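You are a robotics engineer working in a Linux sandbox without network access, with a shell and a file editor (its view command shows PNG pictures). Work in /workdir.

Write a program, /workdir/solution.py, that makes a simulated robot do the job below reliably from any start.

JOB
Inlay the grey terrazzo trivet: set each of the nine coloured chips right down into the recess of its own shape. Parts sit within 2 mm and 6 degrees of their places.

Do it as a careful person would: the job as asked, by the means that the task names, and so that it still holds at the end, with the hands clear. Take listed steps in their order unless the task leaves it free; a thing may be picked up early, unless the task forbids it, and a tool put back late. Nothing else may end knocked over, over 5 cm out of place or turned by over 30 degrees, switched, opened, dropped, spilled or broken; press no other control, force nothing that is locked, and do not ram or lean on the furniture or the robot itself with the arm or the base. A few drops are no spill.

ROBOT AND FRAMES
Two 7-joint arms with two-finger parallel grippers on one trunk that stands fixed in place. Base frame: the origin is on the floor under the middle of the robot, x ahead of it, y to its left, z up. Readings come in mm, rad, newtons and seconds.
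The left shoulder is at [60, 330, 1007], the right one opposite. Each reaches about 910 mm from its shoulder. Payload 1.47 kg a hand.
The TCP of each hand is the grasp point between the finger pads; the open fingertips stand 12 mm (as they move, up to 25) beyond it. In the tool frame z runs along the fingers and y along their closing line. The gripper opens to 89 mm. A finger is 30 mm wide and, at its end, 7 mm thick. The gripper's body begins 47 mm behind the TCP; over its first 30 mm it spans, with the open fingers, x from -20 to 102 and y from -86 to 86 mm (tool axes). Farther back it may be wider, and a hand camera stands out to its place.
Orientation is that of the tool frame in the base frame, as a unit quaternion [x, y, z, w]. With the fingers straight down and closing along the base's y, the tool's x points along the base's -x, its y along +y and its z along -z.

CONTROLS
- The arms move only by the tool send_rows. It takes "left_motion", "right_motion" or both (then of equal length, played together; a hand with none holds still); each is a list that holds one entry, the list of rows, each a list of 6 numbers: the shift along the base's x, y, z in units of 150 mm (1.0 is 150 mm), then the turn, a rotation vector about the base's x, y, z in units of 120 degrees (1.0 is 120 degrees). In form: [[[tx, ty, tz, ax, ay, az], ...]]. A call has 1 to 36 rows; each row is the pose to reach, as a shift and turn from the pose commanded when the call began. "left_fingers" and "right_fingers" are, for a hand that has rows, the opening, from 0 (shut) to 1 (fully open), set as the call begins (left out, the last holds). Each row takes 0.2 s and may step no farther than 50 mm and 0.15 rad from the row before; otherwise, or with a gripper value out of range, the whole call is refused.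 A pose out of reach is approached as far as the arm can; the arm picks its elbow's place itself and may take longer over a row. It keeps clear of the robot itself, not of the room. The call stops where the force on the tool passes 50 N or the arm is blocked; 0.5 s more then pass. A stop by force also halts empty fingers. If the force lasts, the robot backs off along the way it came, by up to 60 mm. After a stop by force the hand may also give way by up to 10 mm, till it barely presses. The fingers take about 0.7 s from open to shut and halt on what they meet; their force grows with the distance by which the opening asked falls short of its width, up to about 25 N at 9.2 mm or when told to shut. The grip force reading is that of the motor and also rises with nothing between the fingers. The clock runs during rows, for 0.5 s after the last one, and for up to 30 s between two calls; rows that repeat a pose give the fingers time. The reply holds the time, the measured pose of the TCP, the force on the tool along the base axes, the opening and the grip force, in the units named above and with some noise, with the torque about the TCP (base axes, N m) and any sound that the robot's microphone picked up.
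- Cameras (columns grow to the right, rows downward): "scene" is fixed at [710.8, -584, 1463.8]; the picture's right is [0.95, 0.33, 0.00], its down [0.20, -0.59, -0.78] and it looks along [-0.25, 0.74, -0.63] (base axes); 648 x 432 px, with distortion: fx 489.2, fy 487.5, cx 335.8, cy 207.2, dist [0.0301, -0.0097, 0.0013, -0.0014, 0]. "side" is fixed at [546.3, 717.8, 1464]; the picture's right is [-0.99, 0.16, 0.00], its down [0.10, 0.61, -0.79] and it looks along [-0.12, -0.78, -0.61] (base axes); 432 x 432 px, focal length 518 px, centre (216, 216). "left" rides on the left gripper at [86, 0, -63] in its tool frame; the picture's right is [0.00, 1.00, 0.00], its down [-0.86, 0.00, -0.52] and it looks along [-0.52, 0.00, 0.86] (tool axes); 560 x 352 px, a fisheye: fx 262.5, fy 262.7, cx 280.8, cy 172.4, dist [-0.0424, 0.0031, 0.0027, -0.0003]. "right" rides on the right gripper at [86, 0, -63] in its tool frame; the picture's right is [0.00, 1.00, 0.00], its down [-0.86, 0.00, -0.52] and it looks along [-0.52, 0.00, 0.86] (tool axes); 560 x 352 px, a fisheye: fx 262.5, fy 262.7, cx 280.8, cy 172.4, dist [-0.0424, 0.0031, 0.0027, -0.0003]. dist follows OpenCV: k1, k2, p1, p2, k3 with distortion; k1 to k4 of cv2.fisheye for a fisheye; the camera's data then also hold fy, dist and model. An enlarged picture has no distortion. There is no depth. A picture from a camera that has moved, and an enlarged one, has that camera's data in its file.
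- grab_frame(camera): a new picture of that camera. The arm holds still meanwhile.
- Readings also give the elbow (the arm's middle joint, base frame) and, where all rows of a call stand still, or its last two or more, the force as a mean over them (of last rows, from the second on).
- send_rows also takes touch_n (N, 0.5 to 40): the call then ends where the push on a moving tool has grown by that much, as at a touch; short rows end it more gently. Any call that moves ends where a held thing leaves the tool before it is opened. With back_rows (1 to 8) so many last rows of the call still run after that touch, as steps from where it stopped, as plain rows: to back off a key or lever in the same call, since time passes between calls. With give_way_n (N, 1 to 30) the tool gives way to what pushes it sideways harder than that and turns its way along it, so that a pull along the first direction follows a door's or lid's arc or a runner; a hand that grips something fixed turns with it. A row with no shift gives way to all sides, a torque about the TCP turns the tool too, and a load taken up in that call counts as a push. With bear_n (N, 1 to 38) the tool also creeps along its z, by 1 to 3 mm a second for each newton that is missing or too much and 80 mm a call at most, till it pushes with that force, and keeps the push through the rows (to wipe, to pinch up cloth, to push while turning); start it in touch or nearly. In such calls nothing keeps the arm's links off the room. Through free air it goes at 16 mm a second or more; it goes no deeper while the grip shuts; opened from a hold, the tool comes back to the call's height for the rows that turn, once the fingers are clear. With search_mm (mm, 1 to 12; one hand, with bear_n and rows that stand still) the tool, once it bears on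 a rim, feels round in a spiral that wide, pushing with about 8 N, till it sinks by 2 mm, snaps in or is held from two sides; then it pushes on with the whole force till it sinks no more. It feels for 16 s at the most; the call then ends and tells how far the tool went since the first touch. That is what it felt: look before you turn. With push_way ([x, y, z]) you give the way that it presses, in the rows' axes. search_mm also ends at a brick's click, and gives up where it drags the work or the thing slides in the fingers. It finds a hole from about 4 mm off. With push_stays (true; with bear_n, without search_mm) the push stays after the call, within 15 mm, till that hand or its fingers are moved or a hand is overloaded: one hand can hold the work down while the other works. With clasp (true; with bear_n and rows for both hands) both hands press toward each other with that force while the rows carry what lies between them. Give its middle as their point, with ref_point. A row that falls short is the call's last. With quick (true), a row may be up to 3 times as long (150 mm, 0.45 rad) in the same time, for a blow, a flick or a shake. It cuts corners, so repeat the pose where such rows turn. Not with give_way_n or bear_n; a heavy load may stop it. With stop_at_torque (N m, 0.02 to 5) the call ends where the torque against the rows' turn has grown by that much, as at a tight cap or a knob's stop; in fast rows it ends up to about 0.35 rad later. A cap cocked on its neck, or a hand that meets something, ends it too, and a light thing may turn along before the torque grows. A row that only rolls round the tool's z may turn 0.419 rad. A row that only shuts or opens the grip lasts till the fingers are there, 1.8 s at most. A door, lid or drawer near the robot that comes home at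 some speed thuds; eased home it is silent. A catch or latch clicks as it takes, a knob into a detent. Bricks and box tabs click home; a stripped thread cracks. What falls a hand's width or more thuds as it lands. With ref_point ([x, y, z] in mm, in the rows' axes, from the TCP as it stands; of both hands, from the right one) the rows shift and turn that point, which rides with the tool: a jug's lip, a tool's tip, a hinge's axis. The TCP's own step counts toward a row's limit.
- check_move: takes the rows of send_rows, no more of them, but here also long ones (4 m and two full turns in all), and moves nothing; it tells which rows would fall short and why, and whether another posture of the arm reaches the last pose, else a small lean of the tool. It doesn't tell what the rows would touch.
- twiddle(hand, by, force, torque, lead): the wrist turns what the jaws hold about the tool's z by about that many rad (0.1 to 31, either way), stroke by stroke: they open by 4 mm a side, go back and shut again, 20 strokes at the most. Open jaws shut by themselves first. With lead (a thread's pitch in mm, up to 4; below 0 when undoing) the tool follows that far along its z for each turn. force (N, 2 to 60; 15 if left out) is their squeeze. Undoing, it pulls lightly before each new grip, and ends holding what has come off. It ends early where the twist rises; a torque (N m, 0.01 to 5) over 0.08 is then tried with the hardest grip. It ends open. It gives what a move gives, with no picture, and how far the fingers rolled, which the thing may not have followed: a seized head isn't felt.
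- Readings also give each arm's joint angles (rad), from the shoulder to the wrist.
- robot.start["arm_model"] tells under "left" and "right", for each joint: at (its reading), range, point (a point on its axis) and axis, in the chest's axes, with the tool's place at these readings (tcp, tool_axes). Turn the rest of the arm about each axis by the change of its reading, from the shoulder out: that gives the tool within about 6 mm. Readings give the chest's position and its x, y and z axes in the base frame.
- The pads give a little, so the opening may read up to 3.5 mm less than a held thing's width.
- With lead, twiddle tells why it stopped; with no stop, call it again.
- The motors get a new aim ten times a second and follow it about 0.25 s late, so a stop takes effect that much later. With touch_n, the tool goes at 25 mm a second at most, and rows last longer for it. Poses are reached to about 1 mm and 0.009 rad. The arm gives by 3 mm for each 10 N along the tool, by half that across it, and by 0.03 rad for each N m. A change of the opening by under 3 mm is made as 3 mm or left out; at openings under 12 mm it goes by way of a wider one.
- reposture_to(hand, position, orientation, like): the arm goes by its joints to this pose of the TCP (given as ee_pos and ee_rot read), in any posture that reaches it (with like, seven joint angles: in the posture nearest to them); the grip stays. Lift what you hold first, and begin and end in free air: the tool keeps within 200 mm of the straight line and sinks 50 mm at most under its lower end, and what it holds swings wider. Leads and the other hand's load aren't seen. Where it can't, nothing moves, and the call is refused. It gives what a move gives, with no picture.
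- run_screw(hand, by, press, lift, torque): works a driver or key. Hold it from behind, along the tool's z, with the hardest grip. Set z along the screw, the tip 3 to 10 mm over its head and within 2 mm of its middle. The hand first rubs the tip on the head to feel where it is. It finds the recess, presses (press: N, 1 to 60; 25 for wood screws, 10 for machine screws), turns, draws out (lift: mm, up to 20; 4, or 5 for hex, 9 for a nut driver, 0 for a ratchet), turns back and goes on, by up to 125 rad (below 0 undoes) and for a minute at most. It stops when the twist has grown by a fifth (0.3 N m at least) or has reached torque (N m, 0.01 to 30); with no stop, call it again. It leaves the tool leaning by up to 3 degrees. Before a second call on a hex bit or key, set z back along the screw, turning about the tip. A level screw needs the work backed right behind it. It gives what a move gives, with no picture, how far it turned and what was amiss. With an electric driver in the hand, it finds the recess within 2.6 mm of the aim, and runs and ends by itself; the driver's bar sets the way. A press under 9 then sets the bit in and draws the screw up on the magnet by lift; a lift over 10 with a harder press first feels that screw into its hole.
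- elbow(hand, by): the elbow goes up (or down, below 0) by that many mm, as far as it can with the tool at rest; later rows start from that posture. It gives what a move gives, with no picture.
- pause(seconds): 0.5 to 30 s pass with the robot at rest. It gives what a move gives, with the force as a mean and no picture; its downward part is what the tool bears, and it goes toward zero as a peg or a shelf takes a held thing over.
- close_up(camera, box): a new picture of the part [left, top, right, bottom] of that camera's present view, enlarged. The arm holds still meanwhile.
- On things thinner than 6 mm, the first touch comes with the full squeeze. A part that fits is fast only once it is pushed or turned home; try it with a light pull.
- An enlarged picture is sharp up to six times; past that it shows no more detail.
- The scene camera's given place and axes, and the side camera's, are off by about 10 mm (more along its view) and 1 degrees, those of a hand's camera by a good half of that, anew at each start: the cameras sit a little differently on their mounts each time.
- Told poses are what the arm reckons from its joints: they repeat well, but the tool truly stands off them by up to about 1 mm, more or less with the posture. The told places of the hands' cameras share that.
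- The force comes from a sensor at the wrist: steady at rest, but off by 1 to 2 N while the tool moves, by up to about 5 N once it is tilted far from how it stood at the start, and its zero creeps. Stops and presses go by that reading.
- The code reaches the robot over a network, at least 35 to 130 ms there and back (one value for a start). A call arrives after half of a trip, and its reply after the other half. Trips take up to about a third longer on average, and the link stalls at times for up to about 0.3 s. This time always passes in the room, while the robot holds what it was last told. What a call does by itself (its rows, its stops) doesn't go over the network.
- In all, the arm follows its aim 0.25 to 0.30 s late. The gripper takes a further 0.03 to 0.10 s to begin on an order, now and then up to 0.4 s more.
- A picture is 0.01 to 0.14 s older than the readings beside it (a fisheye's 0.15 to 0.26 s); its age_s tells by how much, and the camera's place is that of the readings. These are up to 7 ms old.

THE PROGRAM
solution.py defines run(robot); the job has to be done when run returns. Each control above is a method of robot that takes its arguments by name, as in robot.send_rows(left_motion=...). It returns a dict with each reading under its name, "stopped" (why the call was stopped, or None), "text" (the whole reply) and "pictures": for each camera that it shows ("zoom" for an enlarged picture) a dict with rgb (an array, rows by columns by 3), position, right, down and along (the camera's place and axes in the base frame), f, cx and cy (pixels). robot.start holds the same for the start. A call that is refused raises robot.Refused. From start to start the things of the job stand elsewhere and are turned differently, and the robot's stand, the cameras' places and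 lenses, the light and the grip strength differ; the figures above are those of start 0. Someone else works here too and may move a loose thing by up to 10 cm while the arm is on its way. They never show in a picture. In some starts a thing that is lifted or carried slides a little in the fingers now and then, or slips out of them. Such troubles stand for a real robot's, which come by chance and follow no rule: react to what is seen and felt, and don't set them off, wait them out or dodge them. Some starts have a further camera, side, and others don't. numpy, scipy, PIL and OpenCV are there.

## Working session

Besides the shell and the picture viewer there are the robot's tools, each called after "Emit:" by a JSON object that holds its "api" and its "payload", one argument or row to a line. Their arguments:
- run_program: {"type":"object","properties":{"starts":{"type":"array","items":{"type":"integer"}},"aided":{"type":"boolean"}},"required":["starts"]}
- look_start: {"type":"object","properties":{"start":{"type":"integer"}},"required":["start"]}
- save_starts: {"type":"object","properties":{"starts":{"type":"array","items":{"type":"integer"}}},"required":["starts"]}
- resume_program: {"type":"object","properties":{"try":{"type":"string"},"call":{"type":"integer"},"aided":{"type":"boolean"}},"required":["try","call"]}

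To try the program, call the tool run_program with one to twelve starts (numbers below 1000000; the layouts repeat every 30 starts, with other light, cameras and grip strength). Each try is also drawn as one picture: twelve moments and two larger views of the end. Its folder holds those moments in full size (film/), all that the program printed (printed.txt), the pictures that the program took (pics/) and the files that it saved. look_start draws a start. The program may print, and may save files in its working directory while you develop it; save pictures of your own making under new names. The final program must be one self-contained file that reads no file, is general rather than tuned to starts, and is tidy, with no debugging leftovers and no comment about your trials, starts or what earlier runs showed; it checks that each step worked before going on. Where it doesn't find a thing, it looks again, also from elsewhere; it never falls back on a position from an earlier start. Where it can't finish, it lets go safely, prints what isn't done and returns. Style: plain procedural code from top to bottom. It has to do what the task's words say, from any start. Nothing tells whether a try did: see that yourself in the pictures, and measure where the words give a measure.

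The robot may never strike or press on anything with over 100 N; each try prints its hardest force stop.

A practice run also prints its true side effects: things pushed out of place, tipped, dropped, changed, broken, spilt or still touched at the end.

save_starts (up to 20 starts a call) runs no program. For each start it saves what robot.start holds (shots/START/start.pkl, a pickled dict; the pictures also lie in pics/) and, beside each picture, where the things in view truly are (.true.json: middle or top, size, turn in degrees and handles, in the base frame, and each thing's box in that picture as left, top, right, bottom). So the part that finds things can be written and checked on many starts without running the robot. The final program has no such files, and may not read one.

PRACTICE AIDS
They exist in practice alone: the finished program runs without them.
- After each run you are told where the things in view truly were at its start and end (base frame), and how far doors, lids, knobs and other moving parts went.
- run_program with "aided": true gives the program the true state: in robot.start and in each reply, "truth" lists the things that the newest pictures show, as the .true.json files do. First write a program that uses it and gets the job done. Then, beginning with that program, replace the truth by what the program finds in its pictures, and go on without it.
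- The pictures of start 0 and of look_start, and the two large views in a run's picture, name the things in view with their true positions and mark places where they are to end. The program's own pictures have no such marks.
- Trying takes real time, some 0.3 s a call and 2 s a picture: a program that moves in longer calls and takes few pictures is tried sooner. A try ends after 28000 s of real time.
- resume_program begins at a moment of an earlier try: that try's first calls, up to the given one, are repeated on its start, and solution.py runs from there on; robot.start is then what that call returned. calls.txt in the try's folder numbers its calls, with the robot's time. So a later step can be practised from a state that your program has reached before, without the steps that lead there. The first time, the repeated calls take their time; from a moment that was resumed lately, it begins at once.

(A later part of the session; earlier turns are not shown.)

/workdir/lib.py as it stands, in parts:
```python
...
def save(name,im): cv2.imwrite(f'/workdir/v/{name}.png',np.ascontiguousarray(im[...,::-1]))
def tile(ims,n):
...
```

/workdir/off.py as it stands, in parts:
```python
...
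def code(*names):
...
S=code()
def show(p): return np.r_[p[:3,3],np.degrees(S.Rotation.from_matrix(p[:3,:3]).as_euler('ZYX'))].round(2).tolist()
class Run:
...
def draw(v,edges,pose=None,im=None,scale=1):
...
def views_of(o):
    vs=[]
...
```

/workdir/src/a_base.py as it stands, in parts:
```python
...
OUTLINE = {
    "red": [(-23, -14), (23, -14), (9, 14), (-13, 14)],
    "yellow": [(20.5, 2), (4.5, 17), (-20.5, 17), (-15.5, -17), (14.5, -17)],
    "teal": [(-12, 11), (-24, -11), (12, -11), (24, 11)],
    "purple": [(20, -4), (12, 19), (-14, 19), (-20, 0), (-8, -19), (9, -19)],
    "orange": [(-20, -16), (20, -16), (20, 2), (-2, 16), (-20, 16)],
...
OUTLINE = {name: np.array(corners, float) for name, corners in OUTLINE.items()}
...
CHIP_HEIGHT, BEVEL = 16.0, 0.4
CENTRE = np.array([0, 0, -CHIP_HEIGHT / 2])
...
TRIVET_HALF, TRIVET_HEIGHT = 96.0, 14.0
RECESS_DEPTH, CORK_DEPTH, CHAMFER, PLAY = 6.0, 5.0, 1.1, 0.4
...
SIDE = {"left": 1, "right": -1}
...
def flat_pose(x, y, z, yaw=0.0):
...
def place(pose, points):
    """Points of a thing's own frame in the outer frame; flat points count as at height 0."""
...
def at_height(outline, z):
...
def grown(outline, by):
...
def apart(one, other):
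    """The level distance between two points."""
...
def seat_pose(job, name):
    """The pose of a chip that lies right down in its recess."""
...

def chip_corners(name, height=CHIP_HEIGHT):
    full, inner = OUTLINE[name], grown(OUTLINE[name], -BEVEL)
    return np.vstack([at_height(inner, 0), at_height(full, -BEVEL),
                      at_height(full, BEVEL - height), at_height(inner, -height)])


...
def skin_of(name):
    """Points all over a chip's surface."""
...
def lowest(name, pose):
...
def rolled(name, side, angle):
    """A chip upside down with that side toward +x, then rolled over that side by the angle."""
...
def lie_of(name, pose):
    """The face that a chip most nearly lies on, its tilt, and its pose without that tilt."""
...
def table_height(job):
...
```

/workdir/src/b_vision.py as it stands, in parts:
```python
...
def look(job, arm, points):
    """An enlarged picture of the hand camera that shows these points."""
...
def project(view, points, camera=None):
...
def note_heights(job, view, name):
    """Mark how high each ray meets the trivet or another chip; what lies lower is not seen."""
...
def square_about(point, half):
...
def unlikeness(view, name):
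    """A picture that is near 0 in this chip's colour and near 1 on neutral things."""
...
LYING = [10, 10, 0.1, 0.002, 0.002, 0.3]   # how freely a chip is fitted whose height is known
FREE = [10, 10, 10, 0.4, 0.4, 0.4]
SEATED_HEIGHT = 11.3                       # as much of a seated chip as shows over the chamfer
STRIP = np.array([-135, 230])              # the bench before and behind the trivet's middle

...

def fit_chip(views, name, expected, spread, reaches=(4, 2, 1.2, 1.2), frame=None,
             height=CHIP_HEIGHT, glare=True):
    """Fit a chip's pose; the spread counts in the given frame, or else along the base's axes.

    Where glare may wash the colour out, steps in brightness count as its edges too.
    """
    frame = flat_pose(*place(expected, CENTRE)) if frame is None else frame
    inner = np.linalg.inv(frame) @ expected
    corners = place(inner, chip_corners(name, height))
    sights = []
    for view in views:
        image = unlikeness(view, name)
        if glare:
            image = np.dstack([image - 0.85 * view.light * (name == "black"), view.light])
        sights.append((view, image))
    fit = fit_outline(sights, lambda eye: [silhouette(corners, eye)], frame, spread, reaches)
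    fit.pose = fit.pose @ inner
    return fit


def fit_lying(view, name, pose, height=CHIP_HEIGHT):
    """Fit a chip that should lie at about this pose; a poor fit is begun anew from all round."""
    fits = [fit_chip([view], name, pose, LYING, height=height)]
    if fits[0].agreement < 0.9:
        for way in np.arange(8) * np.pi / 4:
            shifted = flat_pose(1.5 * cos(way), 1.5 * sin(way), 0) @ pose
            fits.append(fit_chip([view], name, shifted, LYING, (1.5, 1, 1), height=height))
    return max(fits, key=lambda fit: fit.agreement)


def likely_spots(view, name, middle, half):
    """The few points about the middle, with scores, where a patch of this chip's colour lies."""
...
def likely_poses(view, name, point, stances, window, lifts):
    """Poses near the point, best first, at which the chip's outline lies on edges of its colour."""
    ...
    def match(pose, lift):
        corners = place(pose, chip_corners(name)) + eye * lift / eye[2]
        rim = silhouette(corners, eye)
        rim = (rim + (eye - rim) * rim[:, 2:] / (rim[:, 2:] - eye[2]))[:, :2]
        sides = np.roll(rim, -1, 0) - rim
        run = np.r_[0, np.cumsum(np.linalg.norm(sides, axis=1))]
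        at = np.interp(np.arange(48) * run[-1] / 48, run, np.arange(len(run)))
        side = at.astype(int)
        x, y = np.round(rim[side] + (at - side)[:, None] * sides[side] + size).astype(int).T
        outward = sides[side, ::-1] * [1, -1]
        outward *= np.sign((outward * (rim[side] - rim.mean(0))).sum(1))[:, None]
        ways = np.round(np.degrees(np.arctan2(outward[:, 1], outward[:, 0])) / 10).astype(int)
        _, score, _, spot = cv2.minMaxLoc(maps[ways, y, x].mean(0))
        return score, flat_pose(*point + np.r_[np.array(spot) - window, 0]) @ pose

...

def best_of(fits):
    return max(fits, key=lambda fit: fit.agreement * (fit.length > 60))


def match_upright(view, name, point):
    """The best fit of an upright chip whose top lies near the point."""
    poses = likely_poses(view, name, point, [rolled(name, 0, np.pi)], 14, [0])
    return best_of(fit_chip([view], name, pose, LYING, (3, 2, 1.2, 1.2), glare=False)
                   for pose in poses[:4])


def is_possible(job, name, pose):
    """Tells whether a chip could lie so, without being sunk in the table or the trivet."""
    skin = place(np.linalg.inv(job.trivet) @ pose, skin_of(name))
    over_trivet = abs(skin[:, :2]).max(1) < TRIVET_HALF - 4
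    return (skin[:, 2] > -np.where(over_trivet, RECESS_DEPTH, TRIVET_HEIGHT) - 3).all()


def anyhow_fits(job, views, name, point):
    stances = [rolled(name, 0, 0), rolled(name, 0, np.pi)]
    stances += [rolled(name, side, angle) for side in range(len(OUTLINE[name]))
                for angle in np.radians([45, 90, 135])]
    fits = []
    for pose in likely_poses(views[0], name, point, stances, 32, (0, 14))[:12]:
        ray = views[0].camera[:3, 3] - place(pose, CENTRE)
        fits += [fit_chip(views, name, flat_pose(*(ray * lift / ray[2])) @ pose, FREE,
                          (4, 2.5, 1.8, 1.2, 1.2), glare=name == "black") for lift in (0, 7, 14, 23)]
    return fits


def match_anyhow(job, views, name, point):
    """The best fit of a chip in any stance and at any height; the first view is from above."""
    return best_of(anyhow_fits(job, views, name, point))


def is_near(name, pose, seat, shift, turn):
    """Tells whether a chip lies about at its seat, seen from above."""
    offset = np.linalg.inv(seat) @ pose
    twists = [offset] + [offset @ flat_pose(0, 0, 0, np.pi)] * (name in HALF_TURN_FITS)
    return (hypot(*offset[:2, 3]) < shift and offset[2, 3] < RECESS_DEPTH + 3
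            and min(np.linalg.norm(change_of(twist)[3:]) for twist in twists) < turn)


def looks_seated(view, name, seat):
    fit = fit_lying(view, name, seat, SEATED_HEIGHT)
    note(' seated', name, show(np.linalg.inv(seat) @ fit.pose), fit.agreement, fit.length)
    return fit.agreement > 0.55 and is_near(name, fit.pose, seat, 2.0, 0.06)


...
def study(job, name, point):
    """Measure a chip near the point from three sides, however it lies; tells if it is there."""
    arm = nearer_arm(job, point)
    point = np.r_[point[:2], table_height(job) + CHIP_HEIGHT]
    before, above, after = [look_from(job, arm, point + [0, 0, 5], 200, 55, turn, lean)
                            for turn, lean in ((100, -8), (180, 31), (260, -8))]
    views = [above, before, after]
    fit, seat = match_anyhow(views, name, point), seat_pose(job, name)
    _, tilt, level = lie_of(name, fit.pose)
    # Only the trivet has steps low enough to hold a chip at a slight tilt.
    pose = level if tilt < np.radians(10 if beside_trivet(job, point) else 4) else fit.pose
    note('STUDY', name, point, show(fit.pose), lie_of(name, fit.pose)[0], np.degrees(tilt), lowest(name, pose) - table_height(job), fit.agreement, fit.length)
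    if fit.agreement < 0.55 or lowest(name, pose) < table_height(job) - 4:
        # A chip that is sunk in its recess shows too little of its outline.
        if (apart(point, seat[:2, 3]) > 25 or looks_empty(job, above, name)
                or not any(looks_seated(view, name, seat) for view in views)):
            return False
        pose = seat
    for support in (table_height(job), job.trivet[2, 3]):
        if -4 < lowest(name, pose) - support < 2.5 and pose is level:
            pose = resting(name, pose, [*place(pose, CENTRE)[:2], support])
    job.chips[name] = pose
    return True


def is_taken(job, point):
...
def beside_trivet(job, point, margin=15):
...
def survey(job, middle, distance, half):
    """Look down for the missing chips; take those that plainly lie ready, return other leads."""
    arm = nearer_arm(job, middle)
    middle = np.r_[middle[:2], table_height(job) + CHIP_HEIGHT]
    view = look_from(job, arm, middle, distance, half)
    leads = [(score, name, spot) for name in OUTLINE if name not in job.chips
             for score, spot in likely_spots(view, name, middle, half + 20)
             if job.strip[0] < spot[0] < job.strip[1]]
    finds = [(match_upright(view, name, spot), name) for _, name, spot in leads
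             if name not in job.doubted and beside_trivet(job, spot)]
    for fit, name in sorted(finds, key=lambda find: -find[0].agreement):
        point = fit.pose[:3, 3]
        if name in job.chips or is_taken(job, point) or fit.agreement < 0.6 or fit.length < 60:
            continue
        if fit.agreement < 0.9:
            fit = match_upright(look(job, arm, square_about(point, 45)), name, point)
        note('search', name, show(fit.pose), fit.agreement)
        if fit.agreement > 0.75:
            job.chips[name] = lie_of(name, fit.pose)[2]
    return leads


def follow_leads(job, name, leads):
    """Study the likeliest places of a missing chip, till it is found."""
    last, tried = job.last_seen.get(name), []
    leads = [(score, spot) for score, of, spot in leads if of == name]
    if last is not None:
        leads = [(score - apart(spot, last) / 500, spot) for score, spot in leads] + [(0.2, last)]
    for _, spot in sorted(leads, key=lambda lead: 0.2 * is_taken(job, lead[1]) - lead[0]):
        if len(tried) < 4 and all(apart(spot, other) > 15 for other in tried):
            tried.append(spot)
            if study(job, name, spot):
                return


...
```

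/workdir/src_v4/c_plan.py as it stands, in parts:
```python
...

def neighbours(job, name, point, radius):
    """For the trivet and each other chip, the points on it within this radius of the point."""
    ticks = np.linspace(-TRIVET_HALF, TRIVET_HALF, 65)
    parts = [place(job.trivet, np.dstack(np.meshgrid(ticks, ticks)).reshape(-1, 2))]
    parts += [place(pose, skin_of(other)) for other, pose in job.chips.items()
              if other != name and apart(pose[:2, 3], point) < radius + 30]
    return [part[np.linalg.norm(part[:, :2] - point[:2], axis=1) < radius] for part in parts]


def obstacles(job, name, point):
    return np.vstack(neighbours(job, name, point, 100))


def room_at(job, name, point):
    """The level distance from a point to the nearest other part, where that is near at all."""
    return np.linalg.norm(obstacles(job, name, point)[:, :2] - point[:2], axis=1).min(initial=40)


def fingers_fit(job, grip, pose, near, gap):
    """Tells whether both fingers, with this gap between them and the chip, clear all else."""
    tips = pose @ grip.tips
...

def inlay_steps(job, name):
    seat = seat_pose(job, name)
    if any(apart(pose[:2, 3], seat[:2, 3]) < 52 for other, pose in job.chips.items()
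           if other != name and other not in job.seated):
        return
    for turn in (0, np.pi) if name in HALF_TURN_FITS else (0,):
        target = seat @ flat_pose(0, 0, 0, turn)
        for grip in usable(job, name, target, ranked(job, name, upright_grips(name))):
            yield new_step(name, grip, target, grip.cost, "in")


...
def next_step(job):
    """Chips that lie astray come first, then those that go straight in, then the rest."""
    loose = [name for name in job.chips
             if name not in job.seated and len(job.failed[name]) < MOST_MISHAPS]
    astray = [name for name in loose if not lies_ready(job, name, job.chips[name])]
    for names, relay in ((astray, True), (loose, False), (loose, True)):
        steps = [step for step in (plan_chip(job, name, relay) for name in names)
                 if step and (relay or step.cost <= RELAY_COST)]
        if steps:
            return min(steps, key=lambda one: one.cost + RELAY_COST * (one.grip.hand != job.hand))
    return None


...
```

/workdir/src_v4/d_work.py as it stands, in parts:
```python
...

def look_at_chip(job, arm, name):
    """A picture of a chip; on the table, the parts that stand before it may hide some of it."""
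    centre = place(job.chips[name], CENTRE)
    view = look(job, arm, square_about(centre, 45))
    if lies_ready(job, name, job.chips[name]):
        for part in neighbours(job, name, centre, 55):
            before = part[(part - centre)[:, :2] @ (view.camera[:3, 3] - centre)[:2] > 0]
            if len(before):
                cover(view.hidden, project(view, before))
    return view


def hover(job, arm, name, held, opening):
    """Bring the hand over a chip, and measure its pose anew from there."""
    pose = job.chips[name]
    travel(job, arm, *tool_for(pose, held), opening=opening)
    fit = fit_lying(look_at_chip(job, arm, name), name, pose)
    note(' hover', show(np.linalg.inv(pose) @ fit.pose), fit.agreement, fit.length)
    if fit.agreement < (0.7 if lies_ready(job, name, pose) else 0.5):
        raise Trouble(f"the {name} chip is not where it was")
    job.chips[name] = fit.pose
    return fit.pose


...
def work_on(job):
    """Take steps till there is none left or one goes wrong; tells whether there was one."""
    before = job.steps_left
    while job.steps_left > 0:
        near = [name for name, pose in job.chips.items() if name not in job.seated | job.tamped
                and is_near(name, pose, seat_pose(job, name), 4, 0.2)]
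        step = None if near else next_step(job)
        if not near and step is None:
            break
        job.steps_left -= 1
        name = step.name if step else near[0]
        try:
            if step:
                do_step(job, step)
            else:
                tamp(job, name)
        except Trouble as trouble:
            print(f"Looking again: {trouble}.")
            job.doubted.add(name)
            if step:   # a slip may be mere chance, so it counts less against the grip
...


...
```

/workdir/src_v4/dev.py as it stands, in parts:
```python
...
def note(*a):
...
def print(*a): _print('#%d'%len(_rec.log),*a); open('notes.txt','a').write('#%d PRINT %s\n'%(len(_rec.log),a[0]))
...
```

```bash
cd /workdir && python3 - <<'EOF'
a=open('src/b_vision.py').read()
old=a[a.index('def best_of('):a.index('def is_near(')]
new='''def match_upright(view, name, point):
    """The best fit of an upright chip whose top lies near the point."""
    fits = [fit_chip([view], name, pose, LYING, (3, 2, 1.2, 1.2), glare=False)
            for pose in likely_poses(view, name, point, [rolled(name, 0, np.pi)], 14, [0])[:4]]
    return max(fits, key=lambda fit: fit.agreement * (fit.length > 60))


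def is_possible(job, name, pose):
    """Tells whether a chip could lie so, without being sunk in the table or the trivet."""
    skin = place(np.linalg.inv(job.trivet) @ pose, skin_of(name))
    over_trivet = abs(skin[:, :2]).max(1) < TRIVET_HALF - 4
    return (skin[:, 2] > -np.where(over_trivet, RECESS_DEPTH, TRIVET_HEIGHT) - 3).all()


def match_anyhow(job, views, name, point):
    """A chip's pose, in any stance and at any height, or None; the first view is from above."""
    stances = [rolled(name, 0, 0), rolled(name, 0, np.pi)]
    stances += [rolled(name, side, angle) for side in range(len(OUTLINE[name]))
                for angle in np.radians([45, 90, 135])]
    fits, glare = [], name == "black"
    for pose in likely_poses(views[0], name, point, stances, 32, [0, 14])[:12]:
        ray = views[0].camera[:3, 3] - place(pose, CENTRE)
        fits += [fit_chip(views, name, flat_pose(*(ray * lift / ray[2])) @ pose, FREE,
                          (4, 2.5, 1.8, 1.2, 1.2), glare=glare) for lift in (0, 7, 14, 23)]
    fits = [fit for fit in fits if fit.length > 150 and is_possible(job, name, fit.pose)]
    best = max((fit.agreement for fit in fits), default=0)
    note('  anyhow', name, best)

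    # A chip may differ from its mirror image by less than the views differ from each other.
    def closeness(pose):
        return sum(fit_chip([view], name, pose, NUDGED, (1.5, 1.2, 1.2), glare=glare).closeness
                   for view in views)

    poses = [fit.pose for fit in fits if best > 0.55 and fit.agreement > best - 0.15]
    return max(poses, key=closeness, default=None)


'''
a=a.replace(old,new)
a=a.replace('''SEATED_HEIGHT = 11.3                       # as much of a seated chip as shows over the chamfer
''','').replace("FREE = [10, 10, 10, 0.4, 0.4, 0.4]\n","FREE = [10, 10, 10, 0.4, 0.4, 0.4]\nNUDGED = [1, 1, 1, 0.03, 0.03, 0.03]\n")
a=a.replace('''reaches=(4, 2, 1.2, 1.2), frame=None,
             height=CHIP_HEIGHT, glare=True):''','''reaches=(4, 2, 1.2, 1.2), frame=None, glare=True):''')
a=a.replace("chip_corners(name, height))","chip_corners(name))").replace("def fit_lying(view, name, pose, height=CHIP_HEIGHT):","def fit_lying(view, name, pose):").replace("LYING, height=height)","LYING)").replace("(1.5, 1, 1), height=height)","(1.5, 1, 1))").replace("fit_lying(view, name, seat, SEATED_HEIGHT)","fit_lying(view, name, seat)")
old=a[a.index('    views = [above, before, after]'):a.index('    for support in (table')]
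new='''    views = [note_heights(job, view, name) for view in (above, before, after)]
    found = match_anyhow(job, views, name, point)
    note('STUDY', name, point, show(np.eye(4) if found is None else found), *([0, 0, 0] if found is None else [lie_of(name, found)[0], np.degrees(lie_of(name, found)[1]), lowest(name, found) - table_height(job)]), 0.0 if found is None else 1.0, 0)
    if found is None:
        return False
    _, tilt, level = lie_of(name, found)
    # Only the trivet has steps low enough to hold a chip at a slight tilt.
    pose = level if tilt < np.radians(10 if beside_trivet(job, found[:3, 3]) else 4) else found
'''
a=a.replace(old,new)
open('src/b_vision.py','w').write(a)

a=open('src/a_base.py').read()
a=a.replace('''def chip_corners(name, height=CHIP_HEIGHT):
    full, inner = OUTLINE[name], grown(OUTLINE[name], -BEVEL)
    return np.vstack([at_height(inner, 0), at_height(full, -BEVEL),
                      at_height(full, BEVEL - height), at_height(inner, -height)])''','''@cache
def chip_corners(name):
    full, inner = OUTLINE[name], grown(OUTLINE[name], -BEVEL)
    return np.vstack([at_height(inner, 0), at_height(full, -BEVEL),
                      at_height(full, BEVEL - CHIP_HEIGHT), at_height(inner, -CHIP_HEIGHT)])''')
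open('src/a_base.py','w').write(a)

a=open('src/c_plan.py').read()
old=a[a.index('def neighbours('):a.index('def room_at(')]
new='''def obstacles(job, name, point):
    """Points on the trivet and on the other chips, near this point."""
    ticks = np.linspace(-TRIVET_HALF, TRIVET_HALF, 65)
    parts = [place(job.trivet, np.dstack(np.meshgrid(ticks, ticks)).reshape(-1, 2))]
    parts += [place(pose, skin_of(other)) for other, pose in job.chips.items()
              if other != name and apart(pose[:2, 3], point) < 130]
    points = np.vstack(parts)
    return points[np.linalg.norm(points[:, :2] - point[:2], axis=1) < 100]


'''
a=a.replace(old,new)
a=a.replace('''def inlay_steps(job, name):
    seat = seat_pose(job, name)
    if any(apart(pose[:2, 3], seat[:2, 3]) < 52 for other, pose in job.chips.items()
           if other != name and other not in job.seated):
        return
''','''def is_blocked(job, name):
    """Tells whether another loose chip lies at this one's recess."""
    return any(apart(pose[:2, 3], seat_pose(job, name)[:2, 3]) < 52
               for other, pose in job.chips.items() if other != name and other not in job.seated)


def inlay_steps(job, name):
    if is_blocked(job, name):
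        return
    seat = seat_pose(job, name)
''')
open('src/c_plan.py','w').write(a)

a=open('src/d_work.py').read()
old=a[a.index('def look_at_chip('):a.index('def hover(')]
new='''def look_at_chip(job, arm, name):
    return note_heights(job, look(job, arm, square_about(place(job.chips[name], CENTRE), 45)), name)


'''
a=a.replace(old,new)
open('src/d_work.py','w').write(a)
EOF
grep -n "neighbours\|best_of\|SEATED_H" src/*.py
cat > t24.py <<'EOF'
from off import *
import sys,time
O=code(*sorted(glob.glob('/workdir/src_v4/[a-e]_*.py')))
res=[];T=[0,0]
for d in sorted(sum((glob.glob(g) for g in sys.argv[1:]),[])):
    R=Run(d); n=0
    for L in R.looks:
        if L['by'][:2]!=['look_from','survey']: continue
        n+=1
        if n>3: break
        v=R.view(L); job=v.job; mid=L['points'].mean(0); half=np.ptp(L['points'][:,0])/2
        for name in S.OUTLINE:
            if name in job.chips: continue
            for score,spot in S.likely_spots(v,name,mid,half+20):
                if not(-135<spot[0]-job.trivet[0,3]<230 and S.beside_trivet(job,spot)): continue
                t=time.time(); a=O.match_upright(v,name,spot); T[0]+=time.time()-t; t=time.time(); b=S.match_upright(v,name,spot); T[1]+=time.time()-t
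                A,B=a.agreement*(a.length>60),b.agreement*(b.length>60); res.append((A,B))
                if max(A,B)>.58 and abs(A-B)>.06 or .55<B<.8: print(d[5:],L['call'],name,round(A,2),a.length,show(a.pose)[:4],'->',round(B,2),b.length,show(b.pose)[:4],flush=True)
res=np.array(res); print(len(res),(res>.75).sum(0),(res>.6).sum(0),T)
EOF
export OMP_NUM_THREADS=1 OPENBLAS_NUM_THREADS=1; time (python3 t24.py 'runs/014*' 'runs/015*' > /tmp/a0 & python3 t24.py 'runs/018*' 'runs/020*' >/tmp/a1; wait); cat /tmp/a0 /tmp/a1
```

```text
014_start33 22 purple 0.64 86.0 [602.2, -267.34, 866.0, 140.1] -> 1.0 136.0 [601.3, -268.68, 866.0, -71.06]
014_start33 39 pink 0.99 134.0 [576.2, 258.05, 866.98, 128.9] -> 0.74 100.0 [570.41, 258.29, 866.98, -109.13]
014_start42 38 green 0.39 64.0 [572.64, 183.24, 865.63, -77.47] -> 0.69 112.0 [571.77, 187.12, 865.63, -77.52]
014_start43 22 black 0.7 92.0 [611.97, -198.73, 866.23, 143.09] -> 0.7 92.0 [611.97, -198.73, 866.23, 143.09]
014_start43 40 black 0.64 94.0 [690.21, 127.9, 865.94, -169.05] -> 0.64 94.0 [690.21, 127.9, 865.94, -169.05]
014_start43 43 black 0.62 92.0 [689.72, 127.9, 865.94, -169.18] -> 0.62 92.0 [689.72, 127.9, 865.94, -169.18]
014_start45 39 yellow 0.45 68.0 [833.51, 218.27, 865.11, 64.15] -> 0.57 78.0 [834.78, 217.46, 865.11, -173.94]
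014_start47 61 black 0.57 94.0 [656.9, 97.6, 865.75, -169.19] -> 0.57 94.0 [656.9, 97.6, 865.75, -169.19]
014_start48 39 green 0.68 110.0 [529.34, 263.63, 866.0, 17.94] -> 0.68 110.0 [529.3, 263.61, 866.0, 17.95]
014_start49 22 black 0.0 46.0 [823.98, -369.13, 866.19, -73.25] -> 0.63 80.0 [825.7, -363.35, 866.19, 146.84]
015_start60 40 green 0.78 128.0 [516.78, 276.27, 866.58, 170.85] -> 0.84 138.0 [518.32, 276.02, 866.58, -8.87]
015_start60 50 red 0.6 78.0 [680.36, 235.39, 866.58, -78.57] -> 0.6 78.0 [680.36, 235.39, 866.58, -78.57]
015_start60 50 green 0.73 120.0 [516.79, 276.35, 866.58, 170.97] -> 0.8 132.0 [518.23, 276.13, 866.58, -9.1]
015_start61 38 green 0.51 66.0 [623.73, 229.58, 866.79, 37.35] -> 0.97 126.0 [620.56, 227.15, 866.79, 36.6]
015_start62 22 purple 0.99 134.0 [629.1, -328.59, 866.01, 51.69] -> 0.5 68.0 [629.21, -328.27, 866.01, -129.76]
015_start62 22 orange 0.78 138.0 [717.45, -270.77, 866.01, 59.91] -> 0.78 138.0 [717.45, -270.77, 866.01, 59.91]
015_start63 22 purple 0.66 90.0 [602.34, -270.36, 865.96, 51.56] -> 0.66 90.0 [602.4, -269.36, 865.96, 94.21]
015_start64 22 orange 0.64 70.0 [455.73, -284.58, 865.82, 89.71] -> 0.62 68.0 [455.93, -284.37, 865.82, 89.73]
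015_start65 138 blue 1.0 136.0 [631.47, -205.74, 865.74, -93.04] -> 0.54 76.0 [631.26, -209.44, 865.74, 86.64]
015_start71 22 black 0.0 30.0 [790.05, -96.14, 865.61, 10.14] -> 1.0 86.0 [784.96, -84.47, 865.6, 96.82]
015_start74 21 orange 0.91 128.0 [749.37, -237.22, 867.8, -80.07] -> 0.73 102.0 [750.46, -236.3, 867.8, -78.16]
015_start74 21 black 0.77 100.0 [643.37, -201.8, 867.8, 171.9] -> 0.77 102.0 [643.37, -201.8, 867.8, 171.9]
015_start74 39 black 0.58 76.0 [604.75, 171.06, 865.85, 37.15] -> 0.58 76.0 [604.75, 171.06, 865.85, 37.15]
015_start74 39 black 0.48 62.0 [602.39, 101.17, 865.84, -134.59] -> 0.59 88.0 [597.77, 98.44, 865.85, 16.8]
015_start74 41 black 0.58 76.0 [604.82, 171.18, 865.85, 37.06] -> 0.58 76.0 [604.84, 171.19, 865.85, 37.07]
015_start74 41 black 0.48 62.0 [602.15, 101.12, 865.84, -134.73] -> 0.58 76.0 [604.11, 103.13, 865.84, -134.48]
506 [282 282] [290 292] [46.323636054992676, 71.76079630851746]
018_start100 39 yellow 0.75 126.0 [586.31, 208.13, 866.77, 30.33] -> 0.75 126.0 [586.31, 208.13, 866.77, 30.33]
018_start102 21 purple 0.63 86.0 [711.59, -270.63, 865.77, 171.27] -> 0.6 80.0 [711.31, -271.11, 865.77, 168.96]
018_start103 21 black 0.76 100.0 [611.3, -198.82, 865.75, 143.17] -> 0.76 100.0 [611.3, -198.82, 865.75, 143.17]
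018_start105 22 black 0.74 96.0 [619.76, -165.58, 865.49, 30.5] -> 0.73 96.0 [619.82, -165.63, 865.49, 30.22]
018_start108 39 teal 0.89 142.0 [518.46, 366.86, 866.2, -161.97] -> 0.57 90.0 [521.14, 367.36, 866.21, -160.7]
018_start108 122 black 0.56 90.0 [539.67, 238.78, 866.21, -162.23] -> 0.56 90.0 [539.67, 238.77, 866.21, -162.23]
018_start93 22 purple 0.62 84.0 [602.25, -270.07, 866.08, 51.54] -> 0.68 92.0 [602.38, -268.62, 866.09, 89.03]
018_start93 39 green 0.58 84.0 [550.12, 167.7, 866.74, 29.43] -> 0.81 120.0 [546.45, 165.41, 866.74, 31.1]
018_start93 39 pink 0.79 108.0 [576.37, 259.04, 866.74, 128.88] -> 0.79 108.0 [576.37, 259.05, 866.74, 128.87]
018_start93 102 teal 0.48 76.0 [502.27, 199.27, 866.74, 83.23] -> 0.65 102.0 [503.43, 198.12, 866.74, 87.15]
018_start93 102 green 0.56 82.0 [550.35, 168.03, 866.74, 29.33] -> 0.88 130.0 [546.15, 165.4, 866.74, 30.71]
020_start10 39 yellow 0.73 122.0 [585.65, 208.19, 865.44, 30.23] -> 0.73 122.0 [585.64, 208.19, 865.44, 30.24]
020_start10 57 red 0.61 80.0 [636.61, 294.92, 865.44, -96.76] -> 0.62 82.0 [636.62, 294.93, 865.44, -96.81]
020_start15 22 purple 0.94 128.0 [743.79, -237.19, 866.01, 170.78] -> 0.87 116.0 [743.81, -237.15, 866.01, 170.85]
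020_start15 22 orange 0.0 16.0 [814.87, -96.43, 866.01, 104.6] -> 0.76 62.0 [840.52, -90.26, 866.01, -90.15]
020_start15 22 black 0.68 90.0 [618.59, -165.28, 866.01, 30.21] -> 0.7 92.0 [618.58, -165.35, 866.01, 30.15]
020_start15 39 green 0.63 82.0 [604.89, 191.82, 866.06, 99.05] -> 0.5 66.0 [604.38, 194.13, 866.06, 103.04]
020_start15 59 red 0.57 86.0 [756.43, 258.82, 866.06, 11.39] -> 0.57 86.0 [756.43, 258.82, 866.06, 11.39]
020_start15 59 green 0.62 80.0 [604.84, 192.01, 866.06, 98.64] -> 0.52 68.0 [604.4, 193.73, 866.06, 103.04]
020_start15 59 pink 0.64 98.0 [751.99, 258.63, 866.06, -45.94] -> 0.63 106.0 [751.99, 258.58, 866.06, -45.67]
020_start17 57 red 0.66 88.0 [750.4, 153.17, 866.34, -92.35] -> 0.66 88.0 [750.39, 153.17, 866.34, -92.34]
020_start17 57 black 0.63 82.0 [754.49, 124.39, 866.34, -156.81] -> 0.63 82.0 [754.49, 124.39, 866.34, -156.81]
020_start18 22 orange 0.7 110.0 [715.7, -55.26, 865.62, 138.73] -> 0.69 110.0 [715.73, -55.27, 865.62, 138.59]
020_start18 22 black 0.58 76.0 [529.91, -85.06, 865.62, 48.96] -> 0.63 82.0 [529.61, -85.5, 865.62, 50.29]
020_start18 40 yellow 0.0 44.0 [765.01, 376.18, 865.26, -73.07] -> 0.59 64.0 [775.97, 381.99, 865.26, -157.69]
020_start18 40 teal 0.54 86.0 [520.51, 366.49, 865.26, 20.2] -> 0.56 88.0 [520.79, 366.6, 865.26, -159.81]
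020_start18 61 red 0.58 78.0 [613.58, 309.07, 865.26, 46.66] -> 0.58 78.0 [613.58, 309.07, 865.26, 46.64]
020_start18 61 teal 0.7 112.0 [517.63, 366.33, 865.26, -162.25] -> 0.56 88.0 [520.52, 366.41, 865.26, -159.8]
020_start19 40 green 0.8 104.0 [577.45, 132.19, 868.01, 67.03] -> 0.98 130.0 [576.87, 130.94, 868.01, 67.86]
020_start19 60 green 0.61 80.0 [577.34, 132.31, 868.01, -112.68] -> 0.99 146.0 [576.72, 130.82, 868.01, 67.47]
020_start19 60 black 0.61 90.0 [574.6, 179.37, 868.01, 21.15] -> 0.62 92.0 [574.89, 179.22, 868.01, 20.08]
020_start7 40 teal 0.56 90.0 [502.43, 294.79, 866.22, 75.89] -> 0.56 90.0 [502.43, 294.79, 866.22, 75.89]
020_start7 55 red 0.61 82.0 [607.86, 289.46, 866.23, 113.11] -> 0.61 82.0 [607.86, 289.45, 866.23, 113.11]
477 [251 254] [268 268] [43.3420615196228, 67.43006348609924]
real	2m13.890s
user	4m10.537s
sys	0m3.011s
```

```bash
cd /workdir && cat > t25.py <<'EOF'
from off import *
O=code(*sorted(glob.glob('/workdir/src_v4/[a-e]_*.py')))
ims=[]
for d,c,name,xy in [('014_start33',39,'pink',(576,258)),('015_start62',22,'purple',(629,-328)),('015_start65',138,'blue',(631,-206)),('018_start108',39,'teal',(518,367)),('015_start74',21,'orange',(749,-237)),('015_start71',22,'black',(785,-84)),('020_start15',22,'orange',(830,-90))]:
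    R=Run('runs/'+d); v=R.view(c); L=v.L; mid=L['points'].mean(0); half=np.ptp(L['points'][:,0])/2
    spot=min((s for _,s in S.likely_spots(v,name,mid,half+20)),key=lambda s:S.apart(s,xy))
    a=O.match_upright(v,name,spot); b=S.match_upright(v,name,spot)
    print(d,name,spot,show(a.pose)[:4])
    for p in S.likely_poses(v,name,spot,[S.rolled(name,0,np.pi)],14,[0])[:6]:
        f=S.fit_chip([v],name,p,S.LYING,(3,2,1.2,1.2),glare=False); print('   ',show(p)[:4],round(f.agreement,2),show(f.pose)[:4])
    cx,cy=S.project(v,spot).astype(int).clip(70,490)
    for im in (draw(v,b.edges,scale=3),draw(v,[],im=S.unlikeness(v,name),scale=3)): ims.append(cv2.resize(im[3*cy-210:3*cy+210,3*cx-210:3*cx+210],(300,300)))
save('a',tile(ims,6))
EOF
python3 t25.py
```

```text
014_start33 pink [565.23660703 259.29094905 866.98062559] [576.2, 258.05, 866.98, 128.93]
    [576.24, 258.29, 866.98, 129.43] 0.99 [576.2, 258.05, 866.98, 128.93]
    [570.24, 258.29, 866.98, -110.57] 0.71 [570.09, 259.3, 866.98, -109.25]
    [571.24, 253.29, 866.98, 3.43] 0.66 [571.9, 253.6, 866.98, 8.38]
    [569.24, 265.29, 866.98, -50.57] 0.33 [568.5, 267.53, 866.98, -49.65]
    [571.24, 271.29, 866.98, -164.57] 0.25 [571.98, 272.21, 866.98, -167.16]
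    [574.24, 264.29, 866.98, 69.43] 0.26 [574.27, 267.56, 866.98, 68.98]
015_start62 purple [ 620.02625115 -328.89069982  866.01031711] [629.15, -328.45, 866.01, 50.55]
    [629.03, -327.89, 866.01, 52.82] 0.99 [629.15, -328.45, 866.01, 50.55]
    [628.03, -327.89, 866.01, -127.18] 0.5 [629.16, -328.28, 866.01, -130.24]
    [629.03, -328.89, 866.01, 106.82] 0.51 [628.89, -330.77, 866.01, 107.8]
    [629.03, -328.89, 866.01, -1.18] 0.43 [628.31, -328.7, 866.02, 0.02]
    [628.03, -328.89, 866.01, -139.18] 0.38 [628.49, -327.91, 866.01, -140.74]
    [629.03, -327.89, 866.01, 118.82] 0.5 [628.16, -327.37, 866.01, 121.73]
015_start65 blue [ 635.79431149 -196.78678297  865.74015698] [631.47, -205.74, 865.74, -93.04]
    [631.79, -205.79, 865.74, -90.0] 1.0 [631.47, -205.74, 865.74, -93.04]
    [632.79, -197.79, 865.74, 90.0] 0.56 [631.86, -198.76, 865.74, 86.94]
    [635.79, -200.79, 865.74, -0.0] 0.51 [637.85, -200.15, 865.74, -3.26]
    [627.79, -200.79, 865.74, 180.0] 0.51 [625.84, -199.39, 865.74, 177.47]
    [628.79, -197.79, 865.74, -162.0] 0.41 [629.83, -199.04, 865.74, -161.85]
    [633.79, -196.79, 865.74, 18.0] 0.34 [633.5, -196.29, 865.74, 20.09]
018_start108 teal [513.80406965 364.50752477 866.20720056] [518.34, 366.44, 866.2, -160.75]
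    [517.8, 366.51, 866.21, -163.39] 1.0 [518.34, 366.44, 866.2, -160.75]
    [517.8, 366.51, 866.21, 16.61] 1.0 [518.35, 366.44, 866.2, 19.26]
    [512.8, 359.51, 866.21, 88.61] 0.21 [512.64, 359.96, 866.21, 80.35]
    [512.8, 359.51, 866.21, -91.39] 0.21 [512.64, 359.96, 866.21, -99.65]
    [501.8, 364.51, 866.21, 136.61] 0.31 [498.78, 365.12, 866.21, 137.24]
    [501.8, 364.51, 866.21, -43.39] 0.31 [498.78, 365.12, 866.21, -42.76]
015_start74 orange [ 743.4803042  -232.3157619   867.80165123] [749.37, -237.22, 867.8, -80.07]
    [750.48, -236.32, 867.8, -78.0] 0.73 [750.46, -236.3, 867.8, -78.16]
    [747.48, -236.32, 867.8, 90.0] 0.54 [749.3, -237.23, 867.8, 99.89]
    [746.48, -233.32, 867.8, 72.0] 0.34 [746.71, -234.5, 867.8, 69.34]
    [742.48, -233.32, 867.8, 180.0] 0.39 [744.51, -234.19, 867.81, -170.31]
    [744.48, -233.32, 867.8, -168.0] 0.38 [745.27, -233.1, 867.8, -170.27]
    [744.48, -234.32, 867.8, 156.0] 0.24 [744.16, -235.83, 867.8, 153.16]
015_start71 black [780.66863349 -98.87665497 865.60473408] [790.05, -96.14, 865.61, 10.14]
    [783.67, -85.88, 865.6, 101.91] 1.0 [784.96, -84.47, 865.6, 96.82]
    [784.67, -90.88, 865.6, -90.09] 0.73 [785.25, -87.11, 865.6, -83.66]
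    [791.67, -93.88, 865.6, 17.91] 0.44 [791.21, -89.44, 865.61, 22.7]
    [783.67, -90.88, 865.6, -54.09] 0.46 [783.99, -90.39, 865.6, -56.24]
    [787.67, -91.88, 865.6, 167.91] 0.47 [787.97, -90.38, 865.6, 169.7]
    [782.67, -90.88, 865.6, -42.09] 0.42 [783.57, -89.65, 865.61, -40.9]
020_start15 orange [827.67935535 -84.34709077 866.01090341] [814.87, -96.43, 866.01, 104.6]
    [840.68, -89.35, 866.01, -90.0] 0.76 [840.52, -90.26, 866.01, -90.15]
    [835.68, -88.35, 866.01, 126.0] 0.59 [837.86, -86.62, 866.01, 122.34]
    [838.68, -75.35, 866.01, 90.0] 0.48 [840.96, -71.74, 866.01, 90.21]
    [837.68, -88.35, 866.01, 144.0] 0.59 [837.85, -86.61, 866.01, 122.37]
    [838.68, -90.35, 866.01, -30.0] 0.4 [839.24, -91.21, 866.01, -23.3]
    [841.68, -91.35, 866.01, -18.0] 0.74 [845.27, -86.73, 866.01, -0.05]
```

View /workdir/v/a.png

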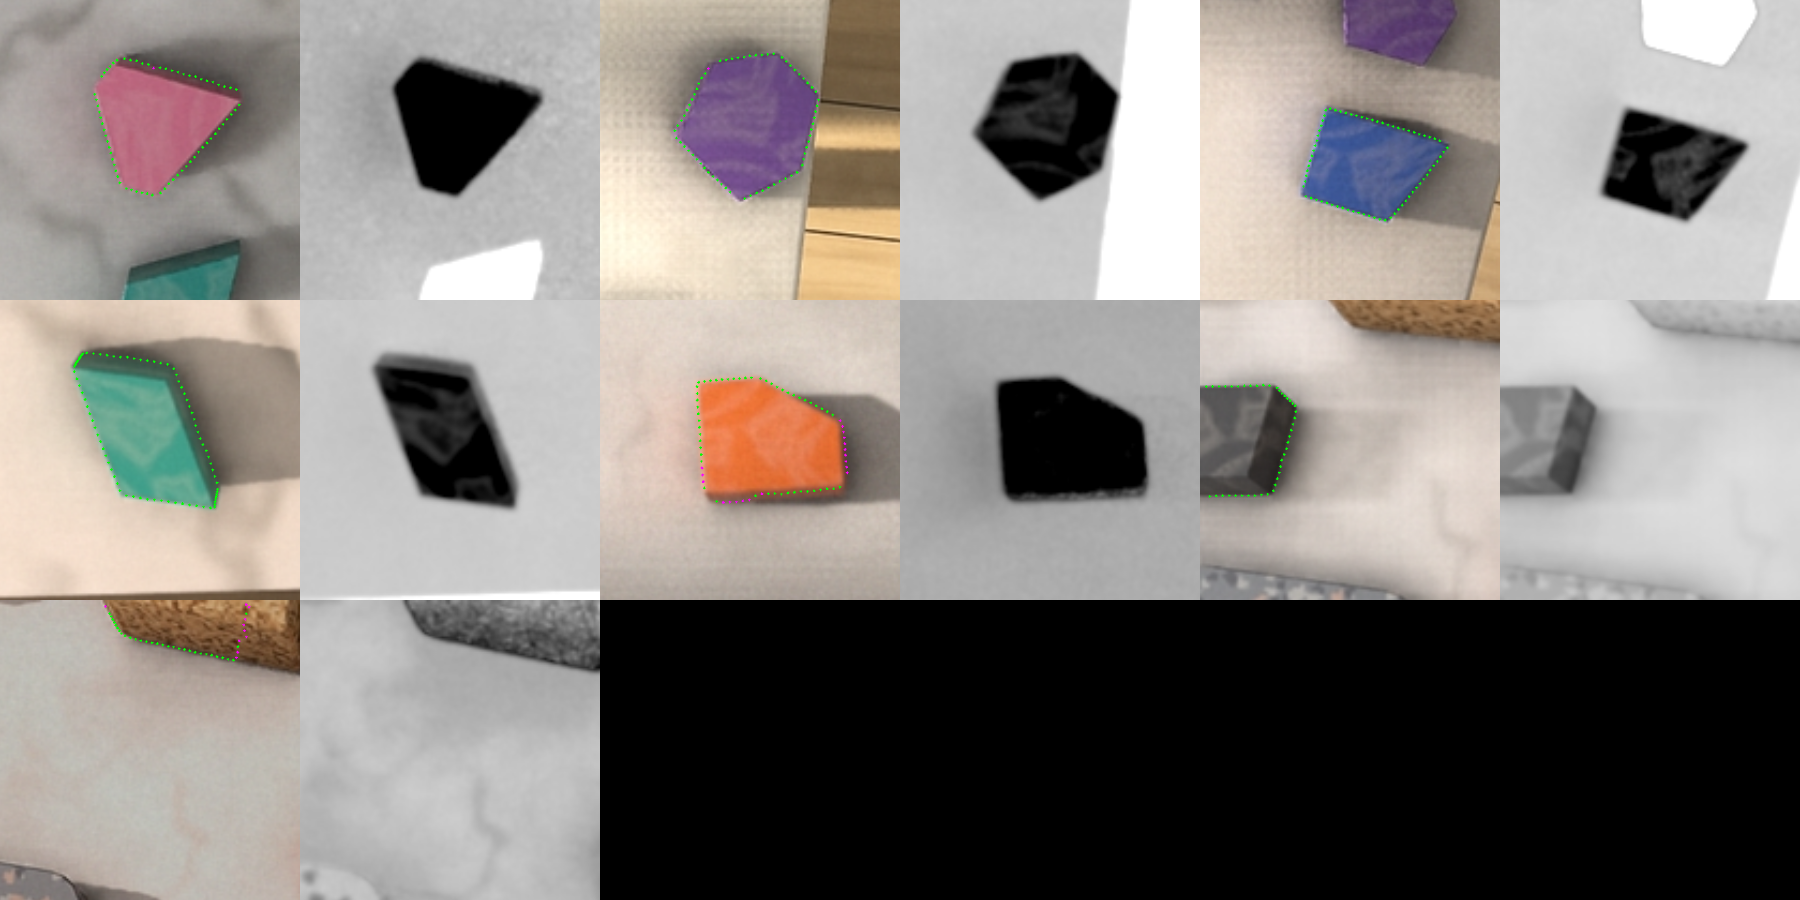

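```bash
cd /workdir && python3 - <<'EOF'
a=open('src/b_vision.py').read()
a=a.replace("[rolled(name, 0, np.pi)], 14, [0])","[rolled(name, 0, np.pi)], 20, [0])")
a=a.replace("        if fit.agreement < 0.9:\n            fit = match_upright","        if fit.agreement < 0.9 or fit.length < 110:\n            fit = match_upright")
a=a.replace("        if fit.agreement > 0.75:\n","        if fit.agreement > 0.75 and fit.length > 90:\n")
old=a[a.index('def follow_leads('):]
new='''def places_to_study(job, name, leads):
    """The leads for a chip and the places round where it was last seen, the likeliest first."""
    leads = [(score, spot) for score, of, spot in leads if of == name]
    if name in job.last_seen:
        last = job.last_seen[name]
        leads += [(0.5, last)] + [(0.2, last + [55 * cos(way), 55 * sin(way), 0])
                                  for way in np.arange(6) * np.pi / 3]
        leads = [(score - apart(spot, last) / 250, spot) for score, spot in leads]
    leads.sort(key=lambda lead: 0.2 * is_taken(job, lead[1]) - lead[0])
    return [spot for _, spot in leads if job.strip[0] < spot[0] < job.strip[1]]


def find_chips(job):
    """Find all chips whose place is not known: first near the trivet, then farther out."""
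    tried = {name: [] for name in OUTLINE}
    for aside, distance, half, most in ((215, 330, 150, 4), (330, 380, 220, 12)):
        leads = []
        for side in (SIDE[job.hand], 0, -SIDE[job.hand]):
            if len(job.chips) < len(OUTLINE):
                leads += survey(job, job.trivet[:3, 3] + [20, side * aside, 0], distance, half)
        for name in OUTLINE:
            for spot in places_to_study(job, name, leads):
                if (name not in job.chips and len(tried[name]) < most
                        and all(apart(spot, other) > 15 for other in tried[name])):
                    tried[name].append(spot)
                    study(job, name, spot)
'''
a=a.replace(old,new)
open('src/b_vision.py','w').write(a)
a=open('src/c_plan.py').read()
a=a.replace('''    """Chips that lie astray come first, then those that go straight in, then the rest."""''','''    """Chips that lie astray come first, then those that go straight in, then the rest.

    The black chip is the hardest to find again, so it goes in while the trivet is still bare.
    """''')
a=a.replace('''    for names, relay in ((astray, True), (loose, False), (loose, True)):''','''    black = [name for name in loose if name == "black"]
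    for names, relay in ((astray, True), (black, False), (loose, False), (loose, True)):''')
open('src/c_plan.py','w').write(a)
a=open('src/d_work.py').read()
a=a.replace('''                and is_near(name, pose, seat_pose(job, name), 4, 0.2)]''','''                and is_near(name, pose, seat_pose(job, name), 4, 0.2) and not is_blocked(job, name)]''')
open('src/d_work.py','w').write(a)
EOF
cat > t26.py <<'EOF'
from off import *
import sys
ims=[]
for fn in sorted(glob.glob('sg/black*.pkl')):
    o=pickle.load(open(fn,'rb')); R=[f for f in o['fits'] if f['len']>150]
    if R and R[0]['ag']>.55: continue
    vs=views_of(pickle.load(open('st'+fn[2:],'rb')))
    im=cv2.resize(np.uint8(255*(vs[0].rgb/255)**.7),(180,180),interpolation=cv2.INTER_AREA); cv2.putText(im,fn[9:-4].replace('start',''),(2,12),0,.42,(255,0,0),1); ims.append(im)
save('a',tile(ims,10))
EOF
python3 t26.py
```

```text
(no output)
```

View /workdir/v/a.png

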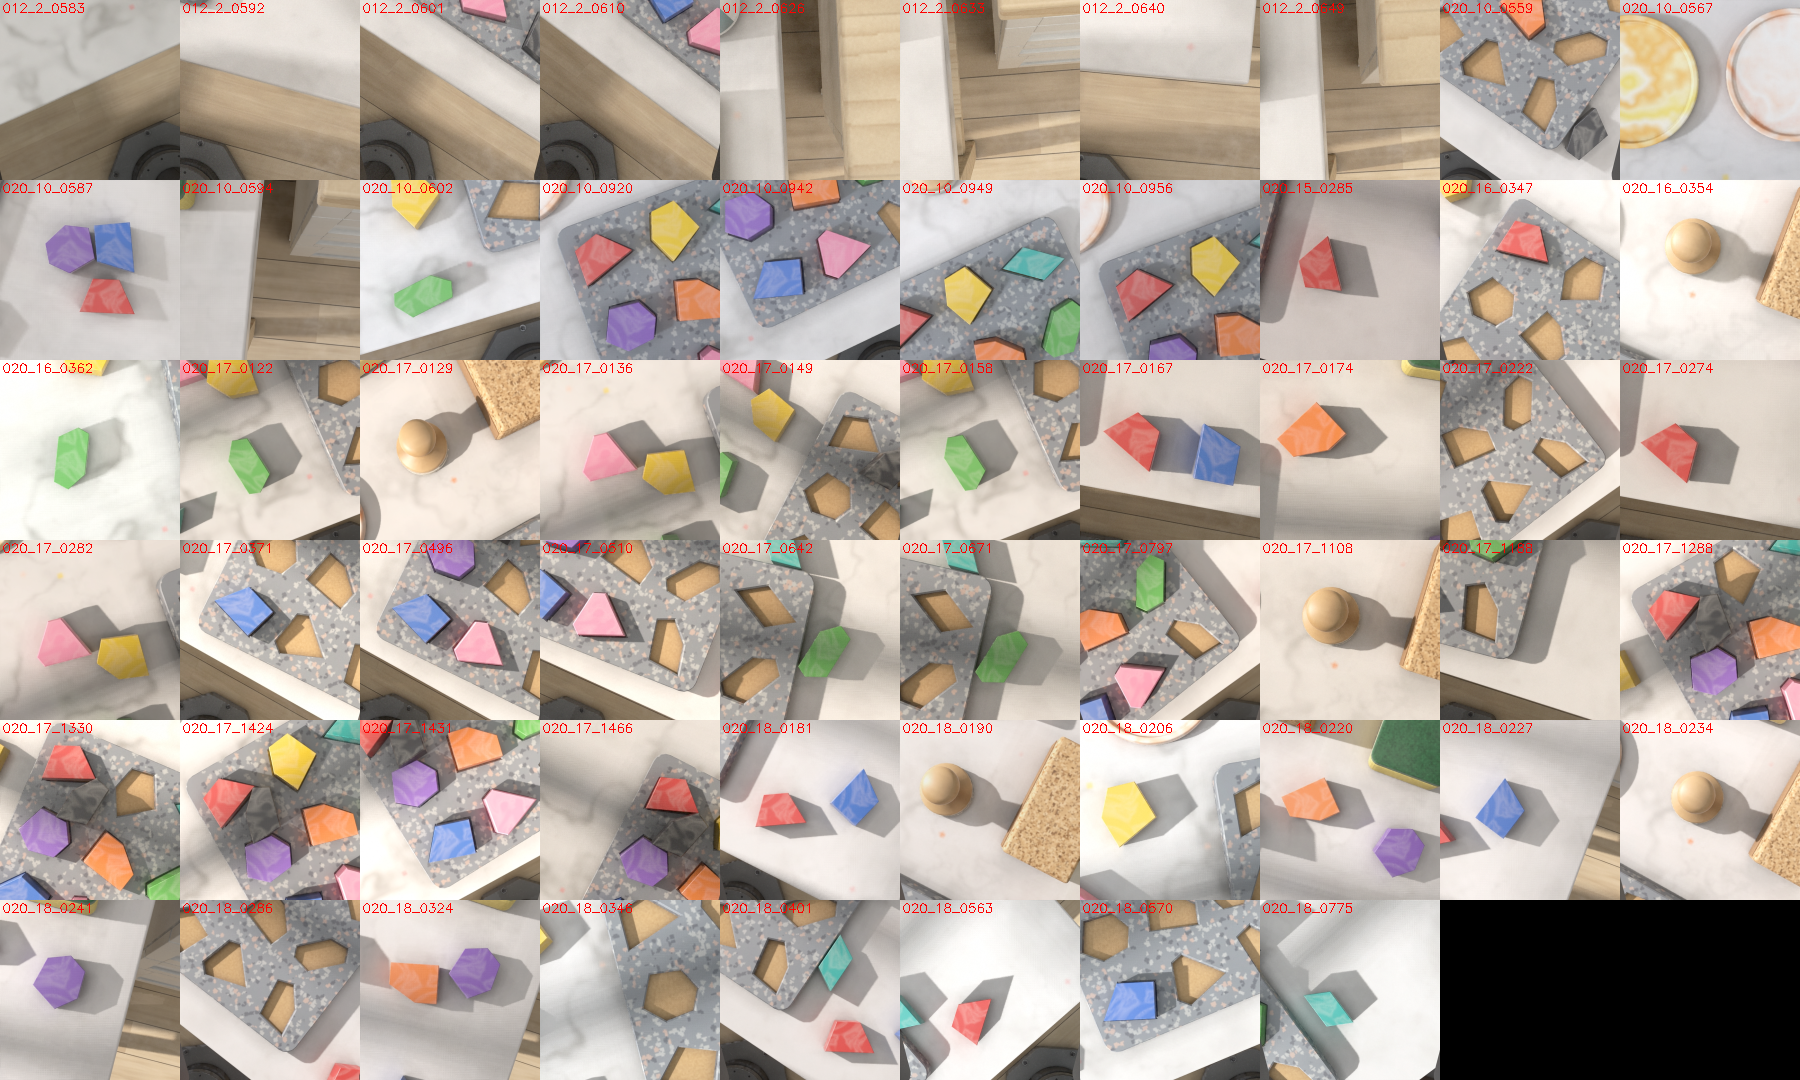

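```bash
cd /workdir && python3 - <<'EOF'
a=open('src/b_vision.py').read()
a=a.replace("    return [spot for _, spot in leads if job.strip[0] < spot[0] < job.strip[1]]","    return [spot for _, spot in leads]")
open('src/b_vision.py','w').write(a)
EOF
./final.sh; sed -i 's/^CHAOS=.*/CHAOS=2/; s/^HEM=.*/HEM=3/' src/dev.py; ./build.sh; timeout 500 python3 t2.py 0 6 0.2 | tail -8
```

```text
unused top: []
unused field swell
undefined: set() lines 1645
0 bla:r0 ora:r0 DROP-pur pur:r8 blu:r0v red:l0 yel:l0 pin:l0 tea:l8 DROP-gre R0>0-gre:l0v DROP-gre DROP-gre DROP-gre R0>0-gre:l0V35 gre:l0 1.4
1 bla:r0 ora:r21 gre:l0 pin:l0 DROP-red R1>1-red:l0v R1>4-red:l-16v R4>0-red:l0 red:l8 blu:l8 DROP-tea DROP-tea R5>0-tea:l0v tea:l15 DROP-yel yel:l8 pur:r15v 1.9
2 DROP-bla R2>0-bla:r0 bla:r0 pur:r0 ora:r0 DROP-gre R5>0-gre:r0 DROP-gre R0>0-gre:r0v gre:r0 DROP-blu DROP-blu blu:l0 pin:l0 red:l8 DROP-yel R0>0-yel:l0v yel:r8 tea:r21 1.1
3 bla:r0 pur:r0 ora:r0 gre:r0 DROP-blu R4>0-blu:r0 blu:r0 red:l0 DROP-yel R5>0-yel:l0 yel:l0 pin:l0 tea:l8 0.5
4 bla:r0 red:r0 yel:r0 pur:r0 ora:r0 gre:r0 blu:r0 tea:r15 pin:l0 0.3
5 bla:r0 blu:r0 DROP-pur pur:l0 gre:l0 pin:l0 red:l8 yel:l-6 tea:l15 ora:r15 0.3
```

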